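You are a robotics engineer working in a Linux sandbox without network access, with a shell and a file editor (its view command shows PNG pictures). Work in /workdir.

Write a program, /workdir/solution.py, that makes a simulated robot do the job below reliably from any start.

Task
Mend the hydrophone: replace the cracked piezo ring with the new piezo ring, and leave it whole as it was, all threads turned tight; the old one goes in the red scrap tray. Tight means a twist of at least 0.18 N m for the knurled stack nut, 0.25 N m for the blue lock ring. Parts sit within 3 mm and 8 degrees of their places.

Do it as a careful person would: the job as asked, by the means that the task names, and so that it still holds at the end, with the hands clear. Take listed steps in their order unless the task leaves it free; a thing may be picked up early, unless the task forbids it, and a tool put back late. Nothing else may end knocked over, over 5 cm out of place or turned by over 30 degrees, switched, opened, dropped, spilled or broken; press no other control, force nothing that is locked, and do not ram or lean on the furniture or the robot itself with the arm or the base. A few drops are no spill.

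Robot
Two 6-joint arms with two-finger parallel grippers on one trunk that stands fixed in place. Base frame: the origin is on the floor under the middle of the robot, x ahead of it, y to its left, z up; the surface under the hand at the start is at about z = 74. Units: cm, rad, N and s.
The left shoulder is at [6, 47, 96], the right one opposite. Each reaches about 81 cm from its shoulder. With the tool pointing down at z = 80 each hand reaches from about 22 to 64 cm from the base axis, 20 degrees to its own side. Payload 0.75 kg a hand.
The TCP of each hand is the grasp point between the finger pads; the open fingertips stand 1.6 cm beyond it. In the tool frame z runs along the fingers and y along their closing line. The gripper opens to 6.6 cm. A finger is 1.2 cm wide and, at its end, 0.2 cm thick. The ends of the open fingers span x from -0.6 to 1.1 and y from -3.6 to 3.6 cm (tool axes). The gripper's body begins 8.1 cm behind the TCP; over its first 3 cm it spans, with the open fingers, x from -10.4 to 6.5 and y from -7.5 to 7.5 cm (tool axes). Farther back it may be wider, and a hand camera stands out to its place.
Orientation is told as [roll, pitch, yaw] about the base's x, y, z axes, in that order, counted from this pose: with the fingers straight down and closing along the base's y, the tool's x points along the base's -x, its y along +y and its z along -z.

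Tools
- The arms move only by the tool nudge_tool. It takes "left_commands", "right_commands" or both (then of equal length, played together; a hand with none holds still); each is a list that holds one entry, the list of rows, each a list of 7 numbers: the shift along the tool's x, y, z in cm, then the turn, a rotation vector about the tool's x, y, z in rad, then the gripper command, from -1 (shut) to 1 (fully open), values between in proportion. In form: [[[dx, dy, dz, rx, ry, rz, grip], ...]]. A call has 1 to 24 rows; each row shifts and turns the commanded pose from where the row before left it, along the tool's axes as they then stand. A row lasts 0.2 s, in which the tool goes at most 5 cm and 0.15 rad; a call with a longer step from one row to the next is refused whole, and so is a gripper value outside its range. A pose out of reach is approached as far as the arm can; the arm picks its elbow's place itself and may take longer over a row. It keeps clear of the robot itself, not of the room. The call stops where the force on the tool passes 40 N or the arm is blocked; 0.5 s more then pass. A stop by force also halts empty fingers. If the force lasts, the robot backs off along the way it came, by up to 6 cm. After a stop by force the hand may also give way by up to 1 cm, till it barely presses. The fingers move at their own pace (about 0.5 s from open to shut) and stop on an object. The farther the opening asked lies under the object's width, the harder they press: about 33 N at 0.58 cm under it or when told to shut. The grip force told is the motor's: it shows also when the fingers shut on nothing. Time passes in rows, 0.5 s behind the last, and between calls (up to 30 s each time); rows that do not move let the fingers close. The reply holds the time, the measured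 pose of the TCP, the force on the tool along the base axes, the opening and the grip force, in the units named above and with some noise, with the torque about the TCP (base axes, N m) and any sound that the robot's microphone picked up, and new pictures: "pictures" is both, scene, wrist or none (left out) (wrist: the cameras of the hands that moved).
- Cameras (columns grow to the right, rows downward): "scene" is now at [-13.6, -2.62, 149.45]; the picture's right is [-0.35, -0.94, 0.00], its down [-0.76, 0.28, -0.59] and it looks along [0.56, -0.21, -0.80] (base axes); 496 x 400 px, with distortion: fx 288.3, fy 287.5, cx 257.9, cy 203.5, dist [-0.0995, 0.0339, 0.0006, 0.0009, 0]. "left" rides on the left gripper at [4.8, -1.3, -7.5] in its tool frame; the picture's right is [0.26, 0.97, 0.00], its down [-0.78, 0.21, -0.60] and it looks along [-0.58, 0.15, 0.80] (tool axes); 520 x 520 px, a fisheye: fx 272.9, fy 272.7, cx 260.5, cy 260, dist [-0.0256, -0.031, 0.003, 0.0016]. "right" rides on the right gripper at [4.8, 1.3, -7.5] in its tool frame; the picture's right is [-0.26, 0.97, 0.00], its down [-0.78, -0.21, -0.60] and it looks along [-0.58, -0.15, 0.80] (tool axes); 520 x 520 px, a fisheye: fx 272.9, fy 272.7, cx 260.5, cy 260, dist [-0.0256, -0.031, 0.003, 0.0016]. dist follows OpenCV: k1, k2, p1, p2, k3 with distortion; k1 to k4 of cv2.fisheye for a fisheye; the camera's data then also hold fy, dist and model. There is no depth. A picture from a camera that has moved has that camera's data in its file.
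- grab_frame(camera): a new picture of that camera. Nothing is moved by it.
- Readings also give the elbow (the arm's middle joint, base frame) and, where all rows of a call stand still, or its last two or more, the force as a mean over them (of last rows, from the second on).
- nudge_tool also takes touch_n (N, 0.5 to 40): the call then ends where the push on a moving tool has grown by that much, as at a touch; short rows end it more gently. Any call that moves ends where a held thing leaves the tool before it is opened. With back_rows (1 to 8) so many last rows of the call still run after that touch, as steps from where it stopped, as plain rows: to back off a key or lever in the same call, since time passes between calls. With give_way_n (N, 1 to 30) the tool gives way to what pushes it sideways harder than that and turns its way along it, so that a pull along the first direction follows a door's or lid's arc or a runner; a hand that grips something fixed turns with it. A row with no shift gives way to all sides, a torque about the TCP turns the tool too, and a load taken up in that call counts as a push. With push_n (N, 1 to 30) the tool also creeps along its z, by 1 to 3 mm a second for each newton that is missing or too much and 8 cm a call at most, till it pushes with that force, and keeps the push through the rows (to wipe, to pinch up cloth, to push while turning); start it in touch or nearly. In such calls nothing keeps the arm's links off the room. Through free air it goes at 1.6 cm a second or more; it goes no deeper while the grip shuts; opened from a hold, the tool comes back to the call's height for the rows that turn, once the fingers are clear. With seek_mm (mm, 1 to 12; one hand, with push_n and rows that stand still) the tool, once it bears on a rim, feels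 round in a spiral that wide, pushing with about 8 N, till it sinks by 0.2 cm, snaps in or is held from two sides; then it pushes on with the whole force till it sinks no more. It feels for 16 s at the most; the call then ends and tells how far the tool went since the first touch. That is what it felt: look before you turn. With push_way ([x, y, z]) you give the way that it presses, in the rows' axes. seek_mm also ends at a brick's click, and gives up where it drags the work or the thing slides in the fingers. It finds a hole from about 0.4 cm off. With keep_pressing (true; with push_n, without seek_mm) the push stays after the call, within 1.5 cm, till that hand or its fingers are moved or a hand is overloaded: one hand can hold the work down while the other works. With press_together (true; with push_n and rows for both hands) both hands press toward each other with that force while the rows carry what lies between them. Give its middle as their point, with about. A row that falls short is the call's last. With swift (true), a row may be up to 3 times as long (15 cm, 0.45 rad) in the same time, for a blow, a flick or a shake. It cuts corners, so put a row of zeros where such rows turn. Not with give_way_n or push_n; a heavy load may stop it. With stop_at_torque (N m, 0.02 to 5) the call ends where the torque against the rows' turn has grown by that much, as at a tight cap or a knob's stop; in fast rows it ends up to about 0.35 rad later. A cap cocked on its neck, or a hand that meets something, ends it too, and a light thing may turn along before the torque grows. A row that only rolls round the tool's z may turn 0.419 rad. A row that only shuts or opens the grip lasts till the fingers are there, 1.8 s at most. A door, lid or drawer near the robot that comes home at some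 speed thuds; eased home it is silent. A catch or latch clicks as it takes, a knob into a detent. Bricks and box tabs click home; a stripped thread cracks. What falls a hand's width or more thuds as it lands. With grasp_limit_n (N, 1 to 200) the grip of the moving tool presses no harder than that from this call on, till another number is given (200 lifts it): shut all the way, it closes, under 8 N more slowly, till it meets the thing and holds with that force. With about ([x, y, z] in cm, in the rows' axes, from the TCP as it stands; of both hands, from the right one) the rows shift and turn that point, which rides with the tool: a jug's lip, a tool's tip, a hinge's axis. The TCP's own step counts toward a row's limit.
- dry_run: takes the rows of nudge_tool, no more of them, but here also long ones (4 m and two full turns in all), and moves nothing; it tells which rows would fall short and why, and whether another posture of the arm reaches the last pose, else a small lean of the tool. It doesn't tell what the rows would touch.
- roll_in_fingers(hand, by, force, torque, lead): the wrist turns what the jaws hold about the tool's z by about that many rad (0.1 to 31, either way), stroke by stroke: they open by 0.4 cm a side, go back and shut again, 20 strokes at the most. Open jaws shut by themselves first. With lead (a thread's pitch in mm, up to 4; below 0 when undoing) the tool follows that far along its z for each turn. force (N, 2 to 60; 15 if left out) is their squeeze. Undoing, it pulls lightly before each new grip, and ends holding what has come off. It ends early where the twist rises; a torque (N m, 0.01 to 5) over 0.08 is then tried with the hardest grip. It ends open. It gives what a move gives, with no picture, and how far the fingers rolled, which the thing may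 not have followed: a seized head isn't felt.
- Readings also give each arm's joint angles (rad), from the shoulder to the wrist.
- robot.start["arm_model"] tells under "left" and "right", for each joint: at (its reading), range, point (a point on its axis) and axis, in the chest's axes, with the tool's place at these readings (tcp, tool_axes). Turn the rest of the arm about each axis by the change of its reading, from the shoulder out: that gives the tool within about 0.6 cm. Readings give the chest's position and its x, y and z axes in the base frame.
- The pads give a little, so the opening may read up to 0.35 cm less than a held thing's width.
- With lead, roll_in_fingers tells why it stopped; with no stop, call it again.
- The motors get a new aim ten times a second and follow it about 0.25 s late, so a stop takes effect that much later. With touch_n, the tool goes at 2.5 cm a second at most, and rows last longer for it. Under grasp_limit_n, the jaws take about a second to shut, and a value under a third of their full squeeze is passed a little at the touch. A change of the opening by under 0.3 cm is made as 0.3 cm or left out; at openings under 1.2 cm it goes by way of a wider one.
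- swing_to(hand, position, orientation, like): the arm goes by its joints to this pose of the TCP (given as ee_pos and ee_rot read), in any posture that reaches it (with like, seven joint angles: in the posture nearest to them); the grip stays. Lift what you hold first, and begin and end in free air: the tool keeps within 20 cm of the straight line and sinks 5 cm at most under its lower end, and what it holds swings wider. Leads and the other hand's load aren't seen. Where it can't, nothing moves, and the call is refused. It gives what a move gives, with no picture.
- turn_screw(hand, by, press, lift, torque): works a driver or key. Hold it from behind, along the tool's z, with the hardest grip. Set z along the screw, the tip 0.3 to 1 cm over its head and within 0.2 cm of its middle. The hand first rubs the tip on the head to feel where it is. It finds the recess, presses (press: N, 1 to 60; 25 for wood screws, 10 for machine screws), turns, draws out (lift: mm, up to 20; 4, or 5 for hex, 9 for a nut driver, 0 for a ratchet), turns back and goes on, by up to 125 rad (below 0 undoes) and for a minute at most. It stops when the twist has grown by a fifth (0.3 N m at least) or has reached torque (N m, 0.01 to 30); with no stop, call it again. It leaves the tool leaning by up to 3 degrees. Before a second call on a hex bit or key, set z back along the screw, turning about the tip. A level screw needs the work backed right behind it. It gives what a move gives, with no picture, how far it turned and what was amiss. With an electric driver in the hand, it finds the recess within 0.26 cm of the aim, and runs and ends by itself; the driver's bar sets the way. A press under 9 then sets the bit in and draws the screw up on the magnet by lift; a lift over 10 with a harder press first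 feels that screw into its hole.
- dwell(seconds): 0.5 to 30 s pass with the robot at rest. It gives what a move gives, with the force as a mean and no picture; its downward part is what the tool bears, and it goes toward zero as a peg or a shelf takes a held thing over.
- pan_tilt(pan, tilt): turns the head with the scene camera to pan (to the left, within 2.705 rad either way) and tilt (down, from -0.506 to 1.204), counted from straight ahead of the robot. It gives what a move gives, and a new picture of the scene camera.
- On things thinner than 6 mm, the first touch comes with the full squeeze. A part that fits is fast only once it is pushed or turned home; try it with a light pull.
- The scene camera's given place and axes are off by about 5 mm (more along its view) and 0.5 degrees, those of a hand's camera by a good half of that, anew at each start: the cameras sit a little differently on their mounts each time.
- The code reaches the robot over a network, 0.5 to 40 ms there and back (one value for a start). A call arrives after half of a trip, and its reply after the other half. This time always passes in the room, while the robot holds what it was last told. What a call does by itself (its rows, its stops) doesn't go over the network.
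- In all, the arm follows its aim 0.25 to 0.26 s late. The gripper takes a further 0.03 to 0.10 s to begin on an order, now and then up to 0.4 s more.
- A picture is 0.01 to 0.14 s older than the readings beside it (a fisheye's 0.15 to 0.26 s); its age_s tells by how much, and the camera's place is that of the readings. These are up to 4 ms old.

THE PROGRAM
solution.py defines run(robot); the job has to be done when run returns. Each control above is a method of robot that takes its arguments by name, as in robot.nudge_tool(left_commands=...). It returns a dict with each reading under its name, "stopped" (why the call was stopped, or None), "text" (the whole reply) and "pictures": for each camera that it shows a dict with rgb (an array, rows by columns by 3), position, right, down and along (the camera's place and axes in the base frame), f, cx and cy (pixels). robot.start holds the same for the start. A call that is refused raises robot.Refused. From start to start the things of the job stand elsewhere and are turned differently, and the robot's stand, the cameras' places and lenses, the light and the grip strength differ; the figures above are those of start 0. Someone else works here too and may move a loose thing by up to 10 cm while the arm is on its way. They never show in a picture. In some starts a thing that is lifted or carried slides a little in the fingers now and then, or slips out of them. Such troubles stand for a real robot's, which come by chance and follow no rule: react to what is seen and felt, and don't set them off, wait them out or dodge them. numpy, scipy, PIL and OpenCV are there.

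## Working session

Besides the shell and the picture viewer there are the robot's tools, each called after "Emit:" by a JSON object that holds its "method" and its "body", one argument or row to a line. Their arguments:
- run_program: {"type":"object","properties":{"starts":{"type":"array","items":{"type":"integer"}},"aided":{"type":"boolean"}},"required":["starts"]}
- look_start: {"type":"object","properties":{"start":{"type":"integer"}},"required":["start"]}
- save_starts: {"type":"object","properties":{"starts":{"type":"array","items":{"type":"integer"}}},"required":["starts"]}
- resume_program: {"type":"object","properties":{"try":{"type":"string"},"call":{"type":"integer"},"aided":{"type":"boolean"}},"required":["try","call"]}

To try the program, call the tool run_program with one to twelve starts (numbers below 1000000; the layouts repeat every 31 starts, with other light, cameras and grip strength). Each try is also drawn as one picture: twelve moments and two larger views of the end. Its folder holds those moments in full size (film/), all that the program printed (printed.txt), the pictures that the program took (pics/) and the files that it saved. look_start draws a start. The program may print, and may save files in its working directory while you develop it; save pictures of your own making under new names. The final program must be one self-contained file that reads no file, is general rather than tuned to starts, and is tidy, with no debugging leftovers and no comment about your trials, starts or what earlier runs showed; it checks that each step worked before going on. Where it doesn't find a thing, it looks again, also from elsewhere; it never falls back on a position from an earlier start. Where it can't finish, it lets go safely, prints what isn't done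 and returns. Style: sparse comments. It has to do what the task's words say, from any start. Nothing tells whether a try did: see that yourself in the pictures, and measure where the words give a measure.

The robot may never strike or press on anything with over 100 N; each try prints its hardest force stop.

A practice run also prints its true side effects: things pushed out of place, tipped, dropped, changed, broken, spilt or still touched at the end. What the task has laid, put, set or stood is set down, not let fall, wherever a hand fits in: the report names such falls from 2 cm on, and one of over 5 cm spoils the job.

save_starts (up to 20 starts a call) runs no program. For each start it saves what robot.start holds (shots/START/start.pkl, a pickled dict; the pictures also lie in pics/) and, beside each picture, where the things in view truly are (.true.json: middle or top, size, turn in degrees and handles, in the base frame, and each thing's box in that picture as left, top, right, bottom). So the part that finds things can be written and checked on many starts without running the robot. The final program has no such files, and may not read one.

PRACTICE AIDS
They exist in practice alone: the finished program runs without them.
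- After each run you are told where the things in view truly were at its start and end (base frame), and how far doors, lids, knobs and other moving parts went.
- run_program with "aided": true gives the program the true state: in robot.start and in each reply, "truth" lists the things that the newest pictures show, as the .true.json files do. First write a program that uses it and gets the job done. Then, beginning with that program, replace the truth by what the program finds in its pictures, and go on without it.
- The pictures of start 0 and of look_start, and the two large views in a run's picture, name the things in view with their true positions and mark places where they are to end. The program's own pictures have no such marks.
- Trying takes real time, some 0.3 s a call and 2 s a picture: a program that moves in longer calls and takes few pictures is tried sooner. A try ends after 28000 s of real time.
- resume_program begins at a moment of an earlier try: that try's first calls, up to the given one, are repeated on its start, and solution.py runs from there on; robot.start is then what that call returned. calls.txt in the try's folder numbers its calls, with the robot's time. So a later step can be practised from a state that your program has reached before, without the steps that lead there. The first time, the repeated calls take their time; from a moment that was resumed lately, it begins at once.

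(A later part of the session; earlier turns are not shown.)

```bash
cd /workdir && wc -l src/*.py dev/*.py && cat src/a_geom.py src/d_arm.py
```

```text
   119 src/a_geom.py
   107 src/b_view.py
   138 src/c_shape.py
   234 src/d_arm.py
    94 src/e_find.py
    61 src/f_calib.py
    57 src/g_room.py
   104 src/h_plan.py
    48 src/i_part.py
   166 src/j_job.py
   247 src/k_job.py
    90 src/l_job.py
   194 src/m_job.py
   110 src/n_main.py
    28 dev/an1.py
    45 dev/an10.py
     7 dev/an11.py
    13 dev/an12.py
    52 dev/an13.py
    65 dev/an14.py
    10 dev/an15.py
    18 dev/an16.py
     6 dev/an17.py
    19 dev/an18.py
    10 dev/an2.py
    38 dev/an3.py
    19 dev/an4.py
    37 dev/an5.py
    24 dev/an6.py
    23 dev/an7.py
    18 dev/an8.py
     7 dev/an9.py
    80 dev/ba.py
   112 dev/base.py
    19 dev/e1.py
    14 dev/e10.py
    12 dev/e11.py
    17 dev/e12.py
    13 dev/e13.py
    15 dev/e14.py
    13 dev/e15.py
    18 dev/e16.py
    15 dev/e17.py
    37 dev/e18.py
    21 dev/e2.py
    12 dev/e3.py
    10 dev/e4.py
    12 dev/e5.py
    19 dev/e6.py
    19 dev/e7.py
    12 dev/e8.py
    10 dev/e9.py
    32 dev/f1.py
    25 dev/f2.py
    16 dev/f3.py
    19 dev/f4.py
    30 dev/f5.py
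    10 dev/fits.py
    11 dev/g1.py
    42 dev/g2.py
    75 dev/g3.py
    27 dev/g4.py
    61 dev/hack.py
    11 dev/lay.py
    11 dev/lg.py
    30 dev/lib.py
   136 dev/mock.py
    15 dev/pics.py
    16 dev/plot.py
    12 dev/t1.py
    11 dev/t2.py
    27 dev/t3.py
    15 dev/t4.py
    13 dev/t5.py
    12 dev/t6.py
     9 dev/t7.py
     8 dev/t8.py
    11 dev/w1.py
    13 dev/w2.py
    29 dev/w3.py
     9 dev/w4.py
    30 dev/w5.py
    12 dev/w6.py
    94 dev/wrap.py
  3560 total
"""Replace the cracked piezo ring of the hydrophone. Lengths in cm, angles in rad."""
from collections import namedtuple
from copy import copy
from functools import partial

import cv2
import numpy as np
from scipy.ndimage import maximum_filter
from scipy.optimize import least_squares
from scipy.spatial.transform import Rotation

TABLE = 74.0
PAD = np.array([0.37, 0, 1.6])  # from the TCP to the middle of the fingertips: the point that all poses refer to
UP = np.array([0., 0., 1.])
DOWN = np.diag([-1., 1., -1.])
norm = np.linalg.norm
rad = np.radians
TURN = 2 * np.pi


class Trouble(Exception):
    """A step could not be finished."""


class Dropped(Trouble):
    """What the hand held has left it."""


def unit(v):
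    return v / norm(v, axis=-1, keepdims=True)


def wrap(a):
    return (a + np.pi) % (2 * np.pi) - np.pi


def rotation(v):
    return cv2.Rodrigues(np.asarray(v, float))[0]


def rotvec(R):
    return Rotation.from_matrix(R).as_rotvec()


def heading(a):
    return np.array([np.cos(a), np.sin(a), 0.])


def bearing(v):
    return np.arctan2(v[1], v[0])


def at(xy, z):
    return np.array([xy[0], xy[1], z], float)


def gap(a, b):
    return np.hypot(a[0] - b[0], a[1] - b[1])


def tool(yaw, lean=0.):
    """Fingers down, leaning forward along yaw; the camera trails and the bracket leads."""
    return rotation(yaw * UP) @ rotation([0, -lean, 0]) @ DOWN


def flipped(yaw, lean):
    """As tool(), rolled by half a turn: the camera is on top."""
    return tool(yaw, lean) @ np.diag([-1., -1., 1.])


def upright(axis):
    """The least rotation that takes the vertical to axis."""
    return rotation(np.cross(UP, axis) / np.sinc(np.arccos(np.clip(axis[2], -1, 1)) / np.pi))


class Kinematics:
    def __init__(self, start, side):
        model = start['arm_model'][side]
        self.used = [i for i, a in enumerate(model['axis']) if norm(a) > 0.5]
        axes, origin = np.array(start['chest axes'], float).T, np.array(start['chest position'], float)
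        self.zero = np.array(model['at'])[self.used]
        self.range = np.array(model['range'])[self.used]
        self.points = np.array(model['point'])[self.used] @ axes.T + origin
        self.axes = unit(np.array(model['axis'])[self.used] @ axes.T)
        self.frame = Rotation.from_matrix(axes @ np.array(model['tool_axes']).T).as_matrix()
        self.pad = axes @ np.array(model['tcp']) + origin + self.frame @ PAD
        self.shoulder = self.points[1]

    def forward(self, q, jacobian=False):
        R, t, axes, points = np.eye(3), np.zeros(3), [], []
        for axis, point, angle in zip(self.axes, self.points, q - self.zero):
            axes.append(R @ axis)
            points.append(R @ point + t)
            Q = rotation(axis * angle)
            t, R = R @ (point - Q @ point) + t, R @ Q
        p = R @ self.pad + t
        if not jacobian:
            return p, R @ self.frame
        axes = np.array(axes)
        return p, R @ self.frame, np.vstack([np.cross(axes, p - np.array(points)).T, axes.T])

    def inverse(self, p, R, q):
        """Joints for a pose near q, and the error that is left."""
        weight = np.array([1, 1, 1, 30, 30, 30.])
        q = np.array(q, float)
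        for _ in range(40):
            p0, R0, J = self.forward(q, True)
            e = np.r_[p - p0, rotvec(R @ R0.T)] * weight
            if norm(e) < 1e-3:
                break
            J = J * weight[:, None]
            step = np.linalg.solve(J.T @ J + 0.05 * np.eye(6), J.T @ e)
            q = q + step * min(1, 0.3 / np.abs(step).max())
        return q, norm(e)

    def room(self, q):
        return min((q - self.range[:, 0]).min(), (self.range[:, 1] - q).min())




# How far each joint's command has to lead before friction lets the joint go.
PLAY = np.array([6.0, 14.0, 7.5, 1.6, 1.6, 5.0]) * 1e-3
SAG = np.array([0, -0.006, 0, 0, 0, 0])
PACE = np.array([0.14, 0.14, 0.14, 0.2, 0.2, 0.35])
OPENING = 6.6


class Link:
    """The robot, and its newest readings."""

    def __init__(self, robot):
        self.robot, self.reply = robot, robot.start

    def call(self, name, **arguments):
        try:
            reply = getattr(self.robot, name)(**arguments)
        except self.robot.Refused as refusal:
            raise Trouble(f'{name} was refused: {refusal}') from None
        if 'left_ee_pos' in reply:
            self.reply = reply
        return reply


class Arm:
    """One arm. Joints q are the motors' readings plus the offsets found by calibration."""

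    def __init__(self, link, side):
        self.link, self.side = link, side
        self.kin = Kinematics(link.robot.start, side)
        self.offset = np.zeros(6)
        self.opening = self.told = OPENING
        self.least_width = -1.
        self.solved = (None, None)
        self.command, self.bias = self.read_pose(), np.zeros(3)
        self.sights = []
        view = View(link.robot.start['pictures'][side])
        p, R = self.read_pose()
        self.eye, self.gaze = (view.p - p) @ R, R.T @ view.R

    def reading(self, name):
        return self.link.reply[f'{self.side}_{name}']

    def read_pose(self):
        R = Rotation.from_euler('xyz', self.reading('ee_rot')).as_matrix() @ DOWN
        return self.reading('ee_pos') + R @ PAD, R

    @property
    def motors(self):
        """The joint readings are coarse; the tool's reading refines them."""
        if self.solved[0] != self.link.reply['t']:
            coarse = np.array(self.reading('joint angles'))[self.kin.used]
            self.solved = self.link.reply['t'], self.kin.inverse(*self.read_pose(), coarse)[0]
        return self.solved[1]

    @property
    def q(self):
        return self.motors + self.offset

    @property
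    def p(self):
        return self.kin.forward(self.q)[0]

    @property
    def R(self):
        return self.kin.forward(self.q)[1]

    @property
    def width(self):
        return self.reading('grip_width')

    @property
    def push(self):
        return self.reading('wrist_force')[2]

    @property
    def twist(self):
        return self.reading('ft_torque')[2]

    def facing(self, p):
        return bearing(p - self.kin.shoulder)

    def solve(self, p, R, near=None, room=0.06):
        """Joints for a pose, or None. Without near, the usual elbow-up posture with the wrist bent down."""
        if near is None:
            near = np.array([self.facing(p - 21 * R[:, 2]), 0.5, 1.3, 0, 1.2, 0])
            for _ in range(2):
                near[5] += rotvec(self.kin.forward(near)[1].T @ R)[2]
            q, miss = self.kin.inverse(p, R, near)
            q[5] = wrap(q[5])
            miss += q[4] < 0.25
        else:
            q, miss = self.kin.inverse(p, R, near)
        return q if miss < 0.02 and self.kin.room(q - self.offset) > room else None

    def reaches(self, p, R, *levels):
        return all(self.solve(at(p, z), R, room=0.12) is not None for z in (p[2], *levels))

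    def line(self, p, R, step, start=None):
        """Joints along the straight way to a pose."""
        q = self.q if start is None else start
        p0, R0 = self.kin.forward(q)
        turn, way = rotvec(R0.T @ R), []
        for s in np.linspace(0, 1, 2 + int(max(norm(p - p0) / step, norm(turn) / 0.12)))[1:]:
            q = self.solve(p0 + s * (p - p0), R0 @ rotation(s * turn), q, room=0.01)
            if q is None:
                raise Trouble(f'the {self.side} hand cannot reach {np.round(p, 1)}')
            way.append(q)
        return way

    def sweep(self, p, R, start):
        """Joints on the way to a pose in free air: the tool goes straight and turns as the joints do."""
        q = self.solve(p, R)
        if q is None:
            raise Trouble(f'the {self.side} hand cannot reach {np.round(p, 1)}')
        p0, way = self.kin.forward(start)[0], []
        for s in np.linspace(0, 1, 2 + int(max(norm(p - p0) / 4, np.abs((q - start) / PACE).max())))[1:]:
            between = start + s * (q - start)
            straight = self.solve(p0 + s * (p - p0), self.kin.forward(between)[1], between)
            way.append(between if straight is None else straight)
        return way

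    def send(self, aims=(), may_stop=False, **options):
        """Command motor angles in turn; a plain number among them is an opening for the jaws."""
        if self.opening != self.told or not len(aims):
            aims = [self.opening, *aims]
        rows = []
        for aim in aims:
            p0, R0 = self.command
            if np.isscalar(aim):
                self.opening = self.told = aim
            else:
                p, R = self.kin.forward(aim + SAG)
                self.command = p + self.bias, R
            p, R = self.command
            shift, turn = (p - R @ PAD - p0 + R0 @ PAD) @ R0, rotvec(R0.T @ R)
            n = 1 + int(max(norm(shift) / 4.9, norm(turn) / (0.44 if options.get('swift') else 0.148)))
            grip = float(np.clip(2 * self.opening / OPENING - 1, -1, 1))
            rows += [[*(shift @ rotation(turn * i / n) / n).tolist(), *(turn / n).tolist(), grip] for i in range(n)]
        for chunk in np.array_split(rows, 1 + (len(rows) - 1) // 24):
            reply = self.link.call('nudge_tool', **{f'{self.side}_commands': [chunk.tolist()]}, **options)
            if reply['stopped']:
                self.command, self.bias = self.read_pose(), np.zeros(3)
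                break
        if self.width < self.least_width:
            self.least_width = -1.
            raise Dropped(f'the {self.side} hand lost its load at {np.round(self.p, 1)}')
        if reply['stopped'] and not may_stop:
            raise Trouble(f'the {self.side} hand was stopped at {np.round(self.p, 1)}: {reply["stopped"]}')
        return reply

    def follow(self, way, exact=False, **options):
        """Take the joints along a way, leading each by its play; an exact move ends in the middle of the play."""
        rest, lead, aims = self.motors, np.zeros(6), []
        for q in way:
            if np.isscalar(q):
                aims.append(q)
                continue
            moves = np.abs(q - self.offset - rest) > 0.2 * PLAY
            lead = np.where(moves, np.sign(q - self.offset - rest), lead)
            if exact and not aims:
                aims.append(rest + 0.8 * lead * PLAY)
            rest = np.where(moves, q - self.offset, rest)
            aims.append(rest + lead * PLAY)
        return self.send([*aims, aims[-1], *[rest + 0.3 * lead * PLAY] * exact], **options)

    def shift(self, p, R=None, step=3., **options):
        return self.follow(self.line(p, self.R if R is None else R, step), **options)

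    def settle(self, p, R, within=0.1, step=1., tries=5):
        """Move till the readings agree with a pose; true if they do. Only then is what the misses taught kept."""
        bias = self.bias
        for tried in range(tries + 1):
            if norm((self.p - p) / within) < 1 and norm(rotvec(self.R.T @ R)) < 0.04:
                return True
            if tried < tries:
                self.follow(self.line(p, R, step), exact=True)
                miss = np.clip(p - self.p, -0.6, 0.6)
                self.bias = self.bias + np.where(np.abs(miss) > 0.25, 0.7, 0.35) * miss
        if norm(self.p - p) > 0.25:
            self.bias = bias
        return False

    def orbit(self, p, yaw, by, step, rise=0., start=None):
        """Joints that turn the upright tool about the vertical through p."""
        q, way = self.q if start is None else start, []
        for s in np.linspace(0, 1, 2 + int(abs(by) / step))[1:]:
            q = self.solve(p + s * rise * UP, tool(yaw + s * by), q, room=0.01)
            if q is None:
                raise Trouble(f'the {self.side} wrist cannot turn that far')
            way.append(q)
        return way

    def go(self, p, R, level):
        """Up to a level, across and down again, unless the hand is as good as there."""
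        way = [self.q]
        if gap(self.p, p) > 4 or norm(rotvec(self.R.T @ R)) > 0.3:
            if self.p[2] < level - 0.7:
                way += self.line(at(self.p, level), self.R, 3.)
                way += way[-1:]
            way += self.sweep(at(p, max(level, p[2])), R, way[-1])
        if norm(self.kin.forward(way[-1])[0] - p) > 0.8:
            way += way[1:][-1:] + self.line(p, R, 3., way[-1])
        if way[1:]:
            self.follow(way[1:], swift=True)
        if norm(self.p - p) > 2.5:
            raise Trouble(f'the {self.side} arm got no further than {np.round(self.p, 1)}')

    def open(self, opening=OPENING):
        self.opening, self.least_width = opening, -1.
        self.send()

    def grip(self, force, low, high):
        """Shut the jaws; true if they stop between these widths."""
        self.opening = 0.
        self.send(grasp_limit_n=force)
        held = low <= self.width <= high
        self.least_width = low - 0.3 if held else -1.
        return held

    def relax(self):
        """Take the strain off whatever the hand touches."""
        self.send([self.motors])

    def look(self):
        view = View(self.send(pictures='wrist')['pictures'][self.side])
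        view.motors, view.width = self.motors, self.width
        return self.posed(view)

    def posed(self, view):
        p, R = self.kin.forward(view.motors + self.offset)
        view.p, view.R, view.hand = p + R @ self.eye, R @ self.gaze, (p, R, view.width)
        return view
```

```bash
cd /workdir && cat src/j_job.py src/k_job.py
```

```text
HEAD_LOOKS = [(0., 0.93), (-0.3, 0.85), (0.2, 1.05)]
# Looks at the cage for calibration: height over it, turn of the hand, distance in front of it.
FIRST_LOOKS = [(7, 0, 0), (7, 1.2, 0), (11, 0.5, 4), (8, -0.5, 3), (6, -1.2, 0)]
ROUND_LOOKS = [(4.5, -2.7, 0), (4.5, -1.35, 0), (10, -0.4, 3), (4.5, 0, 0), (4.5, 1.35, 0), (4.5, 2.7, 0)]
# The same for the holder: height, turn, distance, lean.
SIDE_LOOKS = [(8, 0, 9, 0.55), (4, 0.3, 7, 0.7), (4, -0.3, 7, 0.6), (6, 0.1, 12, 0.9), (3, 0, 6, 0.77)]


class Bench:
    """Where things are, and how the arms get about between them."""

    def __init__(self, robot):
        self.link = Link(robot)
        self.arms = [Arm(self.link, side) for side in ('left', 'right')]
        self.stack, self.new = hydrophone(), piezo('new piezo ring', None)
        self.lying = []
        self.mat = self.tray = self.foot = self.worker = self.holder = self.way = None
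        self.holding = False

    def blocks(self, back=0., but=None):
        blocks = surroundings(self.mat, back) + body_blocks(self.foot) + tray_walls(self.tray)
        if self.holding:
            blocks += hand_blocks(*hold_pose(self.foot, self.way), 1.2)
        return blocks + [part.block() for part in self.lying if part is not but and part.foot is not None]

    def rise(self, arm):
        if arm.p[2] < CRUISE - 0.7:
            arm.shift(at(arm.p, CRUISE))

    def go_home(self, arm):
        arm.go(at((30, 40 * np.sign(arm.kin.shoulder[1])), TABLE + 28), tool(0), CRUISE)

    def go(self, arm, p, R, level=CRUISE):
        """The other arm makes way, unless it holds the hydrophone."""
        for other in self.arms:
            if other is not arm and not (self.holding and other is self.holder):
                self.go_home(other)
        arm.go(p, R, level)

    def nearest_arm(self, point):
        free = [arm for arm in self.arms if not (self.holding and arm is self.holder)]
        return min(free, key=lambda arm: gap(arm.kin.shoulder, point) + 25 * (not arm.sights))

    def look_at(self, point, height=17.):
        """A view of a place on the bench, from as nearly above it as an arm gets."""
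        arm = self.nearest_arm(point)
        for lean in rad(np.arange(0, 61, 10)):
            R = tool(arm.facing(point), lean)
            p = at(point, TABLE) - height / np.cos(lean) * R[:, 2]
            while self.holding and clearance(*hand_balls(p, R, OPENING), self.blocks()) < 3 and p[2] < TABLE + 35:
                p = p + UP
            if arm.reaches(p, R):
                arm.opening = OPENING
                self.go(arm, p, R, max(LOFT, p[2]) if self.holding else CRUISE)
                return arm.look()
        return None

    def searching(self, *hints):
        """Views of these places, then of the whole mat."""
        places = [(x, y) for x in (38, 56) for y in np.linspace(self.mat.right + 9, self.mat.left - 9, 3)]
        for place in [*hints, *sorted(places, key=lambda place: gap(place, hints[0]))]:
            view = self.look_at(at(place, TABLE))
            if view:
                yield view

    def survey(self):
        """The mat, the hydrophone and the tray, roughly, from the head; gives that view."""
        for arm in self.arms:
            self.go_home(arm)
        for pan, tilt in HEAD_LOOKS:
            view = View(self.link.call('pan_tilt', pan=pan, tilt=tilt)['pictures']['scene'])
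            mat = find_mat(view)
            foot, tray = (find_cage(view, mat), find_tray(view, mat)) if mat else (None, None)
            if foot is not None and tray:
                self.mat, self.foot, self.tray = mat, foot, tray
                return view
        raise Trouble('the hydrophone and the scrap tray are not both in sight')

    def see_tray(self):
        for view in self.searching(self.tray.middle, self.tray.middle):
            tray = find_tray(view, self.mat)
            if tray and gap(tray.middle, self.tray.middle) < 3.5:
                self.tray = tray
                return
            self.tray = tray or self.tray
        raise Trouble('the scrap tray is not in sight')

    def seek(self, part, *hints):
        """Find a part that lies somewhere on the mat."""
        known = body_blocks(self.foot) + [tray_block(self.tray)]
        known += [other.block() for other in self.lying if other is not part and other.foot is not None]
        if self.holding:
            known += hand_blocks(*hold_pose(self.foot, self.way), 1.2)
        for view in self.searching(*hints):
            places = find_strays(view, self.mat, known, part is self.new)
            fits = [locate(view, part.shape, place, 1.5, 0.8) for place in places[:5] if gap(place, view.p) < 45]
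            fits = [fit for fit in fits if fit and fit.score > 0.45]
            if fits:
                part.foot = at(max(fits, key=lambda fit: fit.score).foot, TABLE)
                return
        raise Trouble(f'the {part.name} is not in sight')

    def calibrate(self, arm, poses):
        """Look at the cage from these poses and fit the arm to what it saw; gives the hydrophone's foot, or None."""
        views, foot, before, arm.opening = [], None, arm.offset, OPENING
        for p, R in poses:
            self.go(arm, p, R)
            views.append(arm.look())
        if not arm.sights:
            fit_mount(arm, views)
        arm.sights.append([])
        for wide in (True, False, False):
            arm.sights[-1] = []
            for view in map(arm.posed, views):
                guess = find_cage(view, self.mat) if wide else foot
                fit = guess is not None and locate(view, WHOLE, guess, *((3, 1.6, 0.14) if wide else (0.8, 0.6, 0.04)))
                if fit:
                    arm.sights[-1].append((view.motors, (fit.foot + WHOLE.top * fit.axis - view.p) @ view.R))
            if len(arm.sights[-1]) < 3:
                break
            foot, misses = fit_joints(arm)
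            if not wide and (misses < 2).sum() >= max(4, len(views) - 1):
                return foot, [arm.posed(view) for view in views]
        arm.sights.pop()
        arm.offset = before
        return None, views

    def calibrate_from_above(self, arm, looks):
        for _ in range(3):
            poses, facing = [], arm.facing(self.foot)
            for height, turn, distance in looks:
                p, R = self.foot + (WHOLE.top + height) * UP - distance * heading(facing + turn), tool(facing + turn)
                nearer = (p - back * heading(facing) for back in range(40))
                poses.append((next(p for p in nearer if arm.reaches(p, R)), R))
            foot, views = self.calibrate(arm, poses)
            if foot is not None:
                self.foot = foot
                return views
            tray = self.tray
            self.survey()
            self.tray = tray
        raise Trouble('the hydrophone could not be measured')

    def side_poses(self):
        poses = [(self.foot + (WHOLE.top + height) * UP - distance * heading(self.way + turn),
                  flipped(self.way + turn, lean)) for height, turn, distance, lean in SIDE_LOOKS]
        return [(p, R) for p, R in poses
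                if self.holder.reaches(p, R) and clearance(*hand_balls(p, R, OPENING), self.blocks()) > 2]

    def see_hydrophone(self, arm, foot):
        """Where the hydrophone stands in a new view, and that view."""
        view = arm.look()
        fit = locate(view, WHOLE, foot, 1.6, 0.4, 0.02)
        if not fit or fit.score < 0.45:
            raise Trouble('the hydrophone is not where it was')
        return fit.foot + WHOLE.top * (fit.axis - UP), view

    def find_all(self):
        scene = self.survey()
        hints = find_strays(scene, self.mat, body_blocks(self.foot) + [tray_block(self.tray)], True)
        self.calibrate_from_above(self.nearest_arm(self.foot), FIRST_LOOKS)
        self.see_tray()
        self.seek(self.new, *hints[:3], self.foot)
        self.lying = [self.new]


class Handling(Bench):
    """Moving the whole hydrophone and loose parts."""

    def __init__(self, robot):
        super().__init__(robot)
        self.plan = self.origin = self.parallax = self.held = None
        self.turned = 0.

    def take_body(self, R):
        """Take the whole hydrophone by its lock ring; gives the way from its foot to the fingertips."""
        arm = self.worker
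        arm.opening = OPENING
        self.go(arm, self.foot + (WHOLE.top + 3.5) * UP, R)
        foot = self.see_hydrophone(arm, self.foot)[0]
        self.foot = at(foot, TABLE)
        p = foot + RING_THREAD.level * UP + 0.3 * R[:, 2] * [1, 1, 0]
        arm.settle(p + 8.5 * UP, R, 0.4)
        arm.shift(p + 1.5 * UP, R, 2.)
        arm.settle(p, R, 0.3, tries=3)
        if not arm.grip(200, *RING_THREAD.widths):
            raise Trouble('the hydrophone could not be gripped')
        return p - self.foot

    def let_body_go(self, hold):
        self.foot = at(self.worker.p - hold, TABLE)
        self.worker.relax()
        self.worker.open()
        self.rise(self.worker)

    def drag(self, route):
        arm, blocks = self.worker, surroundings(self.mat, max(p[0] for p in route) + 5)
        points = [at(p, TABLE + RING_THREAD.level) for p in route]
        choices = [tool(arm.facing(route[1]) + swing, lean) for lean in LEANS for swing in rad([0, 20, -20, 40, -40])]
        R = next((R for R in choices if clearance(*hand_balls(points, R, OPENING), blocks).min() > 0.5
                  and all(arm.reaches(p, R, CRUISE + 1.5) for p in points)), None)
        if R is None:
            raise Trouble('the hydrophone is out of reach')
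        hold = self.take_body(R)
        way = arm.line(route[1] + hold, R, 0.6)
        arm.follow(way + arm.line(route[2] + hold, R, 0.6, way[-1]))
        self.let_body_go(hold)

    def swivel(self, by):
        yaw = self.worker.facing(self.foot) - by / 2
        hold = self.take_body(tool(yaw))
        self.worker.follow(self.worker.orbit(self.foot + hold, yaw, by, 0.13))
        self.turned = wrap(self.turned + by)
        self.let_body_go(hold)

    def choose_station(self):
        while True:
            self.plan = make_plan(self.arms, self.mat, self.foot, self.tray, self.new.foot)
            self.worker, self.holder, self.way = self.plan.worker, self.plan.holder, self.plan.heading
            if self.worker.sights:
                break
            self.calibrate_from_above(self.worker, FIRST_LOOKS)
        self.origin = self.foot if self.origin is None else self.origin
        for part, spot in zip([*self.stack[::-1], self.new], self.plan.spots):
            part.spot = spot

    def bring_to_station(self):
        """Slide the hydrophone to where both hands reach it, with its cable gland toward the holder."""
        arm = self.worker
        if gap(self.foot, self.plan.station) > 0.7:
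            self.drag(self.plan.route)
        gland = find_gland(self.calibrate_from_above(arm, ROUND_LOOKS), self.foot)
        for _ in range(3):
            if gland is None or abs(wrap(self.way + np.pi - gland)) < 0.09:
                break
            self.swivel(wrap(self.way + np.pi - gland))
            self.go(arm, self.foot + (WHOLE.top + 3) * UP - 2 * heading(self.way), tool(self.way))
            foot, view = self.see_hydrophone(arm, self.foot)
            self.foot = at(foot, TABLE)
            gland = find_gland([view], self.foot)
        if gland is None or abs(wrap(self.way + np.pi - gland)) > 0.15 or gap(self.foot, self.plan.station) > 1.8:
            raise Trouble('the hydrophone does not stand as planned')
        self.way = wrap(gland + np.pi)
        foot = self.calibrate(self.holder, self.side_poses())[0]
        if foot is None or gap(foot, self.foot) > 2.5:
            raise Trouble('the holding hand could not measure the hydrophone')
        self.parallax = foot - self.foot

    def stage(self, part):
        """Bring a part over if the working hand could not get it while the other one holds the hydrophone."""
        holder = hand_blocks(*hold_pose(self.foot, self.way), 3.3)
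        blocks = self.blocks(part.foot[0] + 3, part) + holder
        if best_pose(self.worker, part.foot + part.grip, 0., blocks, part.opening)[0] < 1.2:
            self.carry(part, self.free_spot(part))
            self.holder.opening = OPENING
            self.go(self.holder, *self.side_poses()[-1])
            self.parallax = at(self.see_hydrophone(self.holder, self.foot + self.parallax)[0], TABLE) - self.foot

    def put_back(self):
        """Return the hydrophone to where it stood."""
        if abs(self.turned) > 0.25:
            self.swivel(-self.turned)
        route = drag_route(self.foot, self.origin, [tray_block(self.tray)])
        if route and gap(self.foot, self.origin) > 2:
            self.drag(route)

    def hold(self):
        """Pinch the cable gland, so that the body can neither turn nor lift."""
        if self.holding:
            return
        arm, foot = self.holder, self.foot + self.parallax
        for part in self.lying[:]:
            if clearance(*hand_balls(*hold_pose(foot, self.way), 3.3), [part.block()]) < 1:
                self.carry(part, self.free_spot(part))
        for _ in range(3):
            arm.opening = 3.3
            self.go(arm, *hold_pose(foot, self.way, 4.5))
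            arm.settle(*hold_pose(foot, self.way, 2), 0.2)
            arm.settle(*hold_pose(foot, self.way), 0.25, tries=3)
            self.holding = self.pinch()
            if self.holding:
                return
            arm.open(3.3)
            arm.shift(*hold_pose(foot, self.way, 4.5))
        raise Trouble('the cable gland could not be gripped')

    def pinch(self):
        held = self.holder.grip(200, 0.9, 1.7)
        self.holder.relax()
        return held

    def unhold(self):
        if self.holding:
            arm = self.holder
            self.go_home(self.worker)
            arm.relax()
            arm.open(3.3)
            arm.shift(arm.p - 4.5 * arm.R[:, 2], step=1.5)
            self.holding = False
            self.go_home(arm)

    def grasp(self, arm, part, R):
        """Shut the fingers on a part that has just been seen."""
        p = part.foot + part.grip + 0.4 * R[:, 2] * [1, 1, 0]
        if arm.p[2] > part.foot[2] + part.height:
            arm.settle(at(p, part.foot[2] + part.height + 0.6), R, 0.35, 2.5)
        arm.settle(p, R, np.array([0.22, 0.22, 0.1 + 0.1 * min(part.height, 2)]), tries=4)
        if not arm.grip(part.force, part.width - 0.3, part.width + 0.3):
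            arm.open(part.opening)
            return False
        part.hang, self.held = (part.foot - arm.p) @ arm.R * [1, 0, 1], (arm, part)
        return True

    def let_go(self):
        arm, part = self.held
        arm.open(part.opening)
        self.held = None

    def pick(self, arm, part, R):
        """Take a lying part; false if it is not there."""
        arm.opening = part.opening
        for side in (2.2, 1.):
            self.go(arm, part.foot + (part.height + 3.5) * UP, R)
            view = arm.look()
            fit = locate(view, part.shape, part.foot, side, 0.8)
            if not fit:
                return False
            off, part.foot = norm(fit.foot - part.foot), standing(view, part.shape, fit, TABLE, 0.3)
            if off < 1.2:
                break
        if not self.grasp(arm, part, R):
            return False
        self.lying.remove(part)
        return True

    def bring(self, foot, R):
        """Take the held part over everything else to where its foot is at this point."""
        arm, part = self.held
        self.go(arm, foot - R @ part.hang, R, CRUISE - 0.5 - part.hang @ R[2])

    def lay(self, spot, R):
        arm, part = self.held
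        p = spot - R @ part.hang
        self.bring(spot + (1.5 + part.skirt) * UP, R)
        arm.settle(p + (1.5 + part.skirt) * UP, R, 0.5)
        arm.shift(p - 0.3 * UP, R, 0.6)
        part.foot = at(arm.p + arm.R @ part.hang, spot[2])
        self.let_go()
        self.lying.append(part)

    def free_spot(self, part):
        """The part's own spot, or the nearest place that will do if something has got there."""
        blocks = self.blocks(but=part) + [tray_block(self.tray)] + hand_blocks(*hold_pose(self.foot, self.way), 1.2)
        places = part.spot + np.array([(x, y, 0) for x in range(-30, 31, 2) for y in range(-30, 31, 2)])
        places = places[over_mat(self.mat, places, 2) & (clearance(places[:, None], part.radius, blocks) > 1.3)
                        & (norm((places - self.worker.kin.shoulder)[:, :2], axis=1) < 56.5)]
        for place in sorted(places, key=lambda place: gap(place, part.spot)):
            if best_pose(self.worker, place + part.grip, 0., blocks, part.opening)[0] > 0.3:
                return place
        raise Trouble(f'there is no room for the {part.name}')

    def passage(self, part, *points):
        """An arm and its orientations to take a part between points, or (None, None)."""
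        arms = [self.worker] if self.holding else [self.worker, self.holder]
        blocks = self.blocks(max(p[0] for p in points) + 3, part)
        return best_poses(arms, [p + part.grip for p in points], blocks, part.opening)

    def relay(self, part, spot):
        """A free place from which the other arm can take the part on."""
        places = np.array([at((x, y), TABLE) for x in np.arange(26, 52, 2.) for y in np.arange(-20, 21, 2.)])
        blocks = self.blocks(but=part) + [tray_block(self.tray)]
        places = places[over_mat(self.mat, places, 4) & (clearance(places[:, None], 3, blocks) > 1.5)]
        for place in sorted(places, key=lambda p: max(gap(p, arm.kin.shoulder) for arm in self.arms)):
            if self.passage(part, part.foot, place)[0] and self.passage(part, place, spot)[0]:
                return place
        raise Trouble(f'the {part.name} cannot be handed over')

    def carry(self, part, spot):
        for _ in range(5):
            goal, (arm, poses) = spot, self.passage(part, part.foot, spot)
            if not arm and self.holding:
                self.unhold()
                continue
            if not arm:
                goal = self.relay(part, spot)
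                arm, poses = self.passage(part, part.foot, goal)
            if not self.pick(arm, part, poses[0]):
                self.seek(part, part.foot)
                continue
            self.lay(goal, poses[1])
            if goal is spot:
                return
        raise Trouble(f'the {part.name} could not be moved')

    def park(self, part):
        """Lay down the part that the upright working hand holds."""
        spot = self.free_spot(part)
        self.lay(spot, best_pose(self.worker, spot + part.grip, 0., self.blocks(), part.opening)[1])

    def fetch(self, part):
        """Take a lying part in the upright working hand."""
        for _ in range(5):
            self.hold()
            R = best_pose(self.worker, part.foot + part.grip, 0., self.blocks(but=part), part.opening)[1]
            if R is None:
                self.carry(part, self.free_spot(part))
            elif self.pick(self.worker, part, R):
                return
            else:
                self.seek(part, part.foot)
        raise Trouble(f'the {part.name} could not be picked up')
```

```bash
cd /workdir && cat src/l_job.py src/m_job.py
```

```text
class Turning(Handling):
    """Working the threads of the nut and the lock ring."""

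    def __init__(self, robot):
        super().__init__(robot)
        self.idle_twists = [0.15]

    @property
    def square(self):
        """The yaw at which the working hand is clear of the holding one at any height."""
        ahead = self.worker.facing(self.foot)
        return ahead + wrap(self.way + np.pi - ahead)

    @property
    def yaw(self):
        ahead = self.worker.facing(self.foot)
        return ahead + wrap(bearing(-self.worker.R[:, 0]) - ahead)

    def window(self, thread):
        middle, half = (self.square, 0.55) if thread is RING_THREAD else (self.worker.facing(self.foot), 2.5)
        return middle - half, middle + half

    def turn(self, part, way, **options):
        """Follow a way whose last stretch turns the part; true if it is stopped."""
        reply = self.worker.follow(way, may_stop='stop_at_torque' in options, **options)
        if not part.thread.widths[0] < self.worker.width < part.thread.widths[1]:
            raise Trouble(f'the {part.name} slipped while it was turned')
        return bool(reply['stopped'])

    def stroke(self, part, first, last, step, **options):
        """Take hold of a threaded part with the hand at one yaw and turn it to another; true if it is stopped."""
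        arm, thread, yaw = self.worker, part.thread, self.yaw
        p = self.foot + (thread.level + thread.pitch * np.clip(part.undone, 0, thread.turns)) * UP
        arm.opening, arm.least_width = min(OPENING, thread.widths[1] + 1.2), -1.
        if arm.p[2] > p[2] + 1:
            arm.settle(p + (2 if thread is RING_THREAD else 1.2) * UP, tool(yaw), 0.3, 2.)
            arm.settle(p, tool(yaw), 0.3, tries=3)
        starting = last < first and part.undone > thread.turns - 0.6
        back = arm.orbit(p, yaw, first - yaw, 0.42)
        forth = arm.orbit(p - 0.4 * starting * UP, first, last - first, step, thread.pitch * (last - first) / TURN,
                          back[-1])
        if thread is RING_THREAD and not options and norm(arm.p - p) < 0.45:
            stopped = self.turn(part, [*back, back[-1], 0., *forth], swift=True, grasp_limit_n=200)
        else:
            arm.follow(back, swift=True)
            arm.settle(p, tool(first), np.array([0.25, 0.25, 0.25 if part.undone > 2 else 0.17]), tries=3)
            if not arm.grip(200, *thread.widths):
                raise Trouble(f'the {part.name} could not be gripped to turn it')
            stopped = self.turn(part, forth, swift=step > 0.14, **options)
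        part.undone += (self.yaw - first) / TURN
        return stopped

    def unscrew(self, part, turns):
        first, last = self.window(part.thread)
        count = int(np.ceil(turns * TURN / (last - first)))
        for _ in range(count):
            self.stroke(part, last - turns * TURN / count, last, 0.13 if part.undone < 0.1 else 0.38)

    def twist(self, part):
        """Turn the gripped part on by little steps; true if it takes its twist on top of the wrist's friction."""
        arm, twists = self.worker, []
        p, yaw = arm.p, self.yaw
        for by in 0.03 * np.arange(1, 15):
            self.turn(part, arm.line(p, tool(yaw - by), 1.))
            twists = [*twists[-1:], arm.twist - np.median(self.idle_twists)]
            if len(twists) > 1 and min(twists) > part.thread.twist + 0.1 or by > 0.15 and max(twists) < 0.07:
                break
        part.undone += (self.yaw - yaw) / TURN
        return np.mean(twists) > part.thread.twist + 0.03

    def tighten(self, part):
        """Run the thread down till it is tight. One that is tight far too soon, or never, is askew."""
        last, first = self.window(part.thread)
        stops = 0
        while part.undone > -1.5 and stops < 4:
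            near = part.undone < (first - last) / TURN + 0.2
            if not self.stroke(part, first, last, 0.13 if near else 0.33, stop_at_torque=0.1):
                self.idle_twists.append(self.worker.twist)
            elif not self.twist(part):
                stops += 1
            elif part.undone > 1.3:
                break
            else:
                part.undone = 0.
                self.worker.open(min(OPENING, part.thread.widths[1] + 1.2))
                return
        part.undone, part.askew = 0., True
        raise Trouble(f'the {part.name} does not get tight where it should')


AIM = np.array([0.12, 0.12, 0.3])


class Assembly(Turning):
    """Taking the hydrophone apart and putting it together again."""

    def see_top(self, part):
        """Look at the hydrophone from above; true if the part sits on top of it."""
        arm, level = self.worker, TABLE + part.seat
        arm.opening = max(arm.opening, part.opening)
        for height, turn in ((2.5, 0), (4, 0.5), (3, -0.5)):
            p = self.foot + (max(STUD_TOP, part.seat + part.height) + height) * UP
            self.go(arm, p, tool(self.square + turn))
            view = arm.look()
            fit = locate(view, part.shape, at(self.foot, level), 1.5 if turn else 1., 0.8 if part.thread else 0.4)
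            if fit and -0.45 < fit.foot[2] - level < (1.1 if part.undone or part.askew else 0.5):
                part.foot = standing(view, part.shape, fit, level, 0.45)
                self.foot = at(part.foot, TABLE)
                return True
        return False

    def comes_up(self, pull):
        """Pull on what is gripped, by aiming that far above it; true if it gives."""
        arm, p = self.worker, self.worker.p
        reply = arm.shift(p + pull * UP, step=0.4)
        if arm.p[2] - p[2] > 0.45 * pull or reply.get('heard') == 'pop':
            return True
        arm.relax()
        return False

    def lift_clear(self, part):
        arm, top = self.worker, TABLE + (CAP_TOP if part.shape is CAGE else STUD_TOP)
        level = max(top + 1 + part.skirt + part.hang[2], arm.p[2] + 0.5)
        arm.shift(at(self.foot, level) - arm.R @ part.hang * [1, 1, 0], step=0.8)

    def take_off(self, part):
        if part not in self.stack:
            return
        self.hold()
        arm = self.worker
        if not self.see_top(part):
            raise Trouble(f'the {part.name} is not in sight')
        if part.thread:
            self.unscrew(part, max(0.7, part.thread.turns + 0.35 - part.undone))
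        if part.thread is NUT_THREAD:
            part.hang, self.held = part.grip, (arm, part)
        else:
            if part.thread:
                arm.open()
                arm.shift(self.foot + (WHOLE.top - 1) * UP, tool(self.square))
            if not self.grasp(arm, part, tool(self.square)):
                raise Trouble(f'the {part.name} could not be gripped')
        if not any(map(self.comes_up, (2., 2.7, 3.3) if part.shape is CAP else (1.3,))):
            raise Trouble(f'the {part.name} does not come off')
        self.stack.remove(part)
        part.askew = False
        self.lift_clear(part)
        self.park(part)

    def find_cracked(self):
        """The cracked ring is the darker of the two, seen from the side by both hands."""
        arm, rings, contrast = self.worker, (self.stack[0], self.stack[2]), 0.
        self.hold()
        if not self.see_top(self.stack[-1]):
            raise Trouble('the stack is not in sight')
        self.go(arm, self.foot + (STUD_TOP + 2.5) * UP - 3.5 * heading(self.square), tool(self.square))
        for view, foot in ((arm.look(), self.foot), (self.holder.look(), self.foot + self.parallax)):
            side = foot + 1.42 * np.array([heading(bearing(view.p - foot) + a) for a in np.linspace(-0.8, 0.8, 17)])
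            X = np.array([side + (ring.seat + 0.6) * UP for ring in rings])
            seen = view.sees(X).all(0)
            if seen.sum() > 5:
                lower, upper = np.median(view.sample(view.image, view.project(X[:, seen])).mean(-1), 1)
                contrast += np.log((lower + 5) / (upper + 5))
        if abs(contrast) < 0.15:
            raise Trouble('the two piezo rings look alike')
        return rings[int(contrast > 0)]

    def line_up(self, part, yaw):
        """See the held part beside the hydrophone's top; gives that top and the pose that sets the part upright."""
        arm = self.worker
        shape, seat = (self.stack[-1].shape, self.stack[-1].seat) if part.height > 2 else (flange(self.stack), 0.)
        level = max(STUD_TOP, seat + shape.top)
        self.bring(self.foot + (level + 1.8 + part.skirt) * UP + (part.radius + 1.8) * heading(yaw), tool(yaw))
        view, axis = arm.look(), UP
        foot = arm.p + arm.R @ part.hang
        held = locate(view, part.shape, foot, 0.6, 0.4, 0.12)
        base = locate(view, shape, self.foot + seat * UP, 0.8, 0.3)
        if held:
            lean = held.axis - UP
            axis = unit(UP + lean * max(0, 1 - 0.1 / (part.height * norm(lean) + 1e-6)))
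            foot = standing(view, part.shape, held, foot[2], 0.25) + part.height * (UP - axis)
            part.hang = (foot - arm.p) @ arm.R
        if base:
            self.foot = at(standing(view, shape, base, TABLE + seat), TABLE)
        return self.foot + level * UP, upright(axis).T @ arm.R

    def wiggle(self, p, R, radius):
        """Bear down toward p while spiralling outward, so that a hole that was just missed is found."""
        arm = self.worker
        way = arm.line(p, R, 0.3)
        for r in radius * np.sqrt(np.linspace(0, 1, int(300 * radius ** 2))[1:]):
            way += arm.line(p + r * heading(r * TURN / 0.11), R, 1., way[-1])
        arm.follow(way)

    def lower(self, part, top, R):
        """Let the held part down from the hydrophone's top; gives how far above its seat it ends."""
        arm, stride = self.worker, 0.7
        seated = at(top, TABLE + part.seat) - R @ part.hang
        above = top[2] + part.skirt - TABLE - part.seat
        arm.settle(seated + (above + 0.5) * UP, R, AIM, tries=3)
        while above > 0.3:
            aim = max(above - stride, -0.5)
            arm.shift(seated + aim * UP, R, 0.4)
            above, stride = arm.p[2] - seated[2], 1.3
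            if above > max(aim + 0.45, 0.3):
                self.wiggle(seated + (above - 0.7) * UP, R, 0.27)
                if arm.p[2] - seated[2] > above - 0.25:
                    break
                seated, above = at(arm.p, seated[2]), arm.p[2] - seated[2]
        return arm.p[2] - seated[2]

    def press_home(self):
        """Push what is gripped down firmly; true if it then stands a light pull."""
        arm = self.worker
        for force in (27, 33):
            p, R = arm.p, arm.R
            for depth in np.arange(1.6, 5, 0.6):
                if arm.shift(p - depth * UP, R, 0.5, may_stop=True)['stopped'] or arm.push > force:
                    break
            arm.shift(arm.p, R, 1.)
            if not self.comes_up(0.5):
                return True
        return False

    def start_nut(self, part, top, R):
        """Find the stud with the nut and give it its first stroke; true if it then stands a pull."""
        arm = self.worker
        last, first = self.window(part.thread)
        p = top - R @ part.hang
        arm.settle(p + 0.5 * UP, R, 0.75 * AIM)
        self.wiggle(p - 0.75 * UP, R, 0.2)
        self.turn(part, arm.orbit(arm.p - 0.35 * UP, first, last - first, 0.25, -0.08), swift=True,
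                  stop_at_torque=0.15)
        part.undone += (self.yaw - first) / TURN
        return not self.comes_up(1.1)

    def set_on(self, part):
        """Fetch a part and seat it, or start it on its thread."""
        self.fetch(part)
        for _ in range(4):
            top, R = self.line_up(part, self.window(NUT_THREAD)[1] if part.thread is NUT_THREAD else self.square)
            part.undone = part.thread.turns if part.thread else 0.
            if part.thread is NUT_THREAD:
                seated = self.start_nut(part, top, R)
            elif part.shape is CAP:
                seated = self.lower(part, top, R) < 1 and self.press_home()
            else:
                seated = self.lower(part, top, R) < 0.45
            if seated:
                self.stack.append(part)
                self.let_go()
                return
            self.lift_clear(part)
        raise Trouble(f'the {part.name} does not go on')

    def put_on(self, part):
        if part.askew:
            self.take_off(part)
        if part not in self.stack:
            self.set_on(part)
        elif not self.see_top(part):
            self.lose(part, self.foot)
            raise Trouble(f'the {part.name} has fallen off')
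        if part.thread:
            self.hold()
            self.tighten(part)
        if not self.see_top(part):
            raise Trouble(f'the {part.name} does not sit in its place')

    def lose(self, part, place):
        if part in self.stack:
            self.stack.remove(part)
        part.foot, part.lost, part.askew = None, place, False
        self.lying.append(part)

    def scrap(self, part):
        self.see_tray()
        self.carry(part, self.tray.middle + 0.4 * UP)
        view = self.look_at(part.foot)
        tray, fit = find_tray(view, self.mat) or self.tray, locate(view, part.shape, part.foot, 2., 0.8)
        if not fit or clearance(at(fit.foot, TABLE)[None], 0, [tray_block(tray)]) > 0:
            raise Trouble(f'the {part.name} does not lie in the tray')
```

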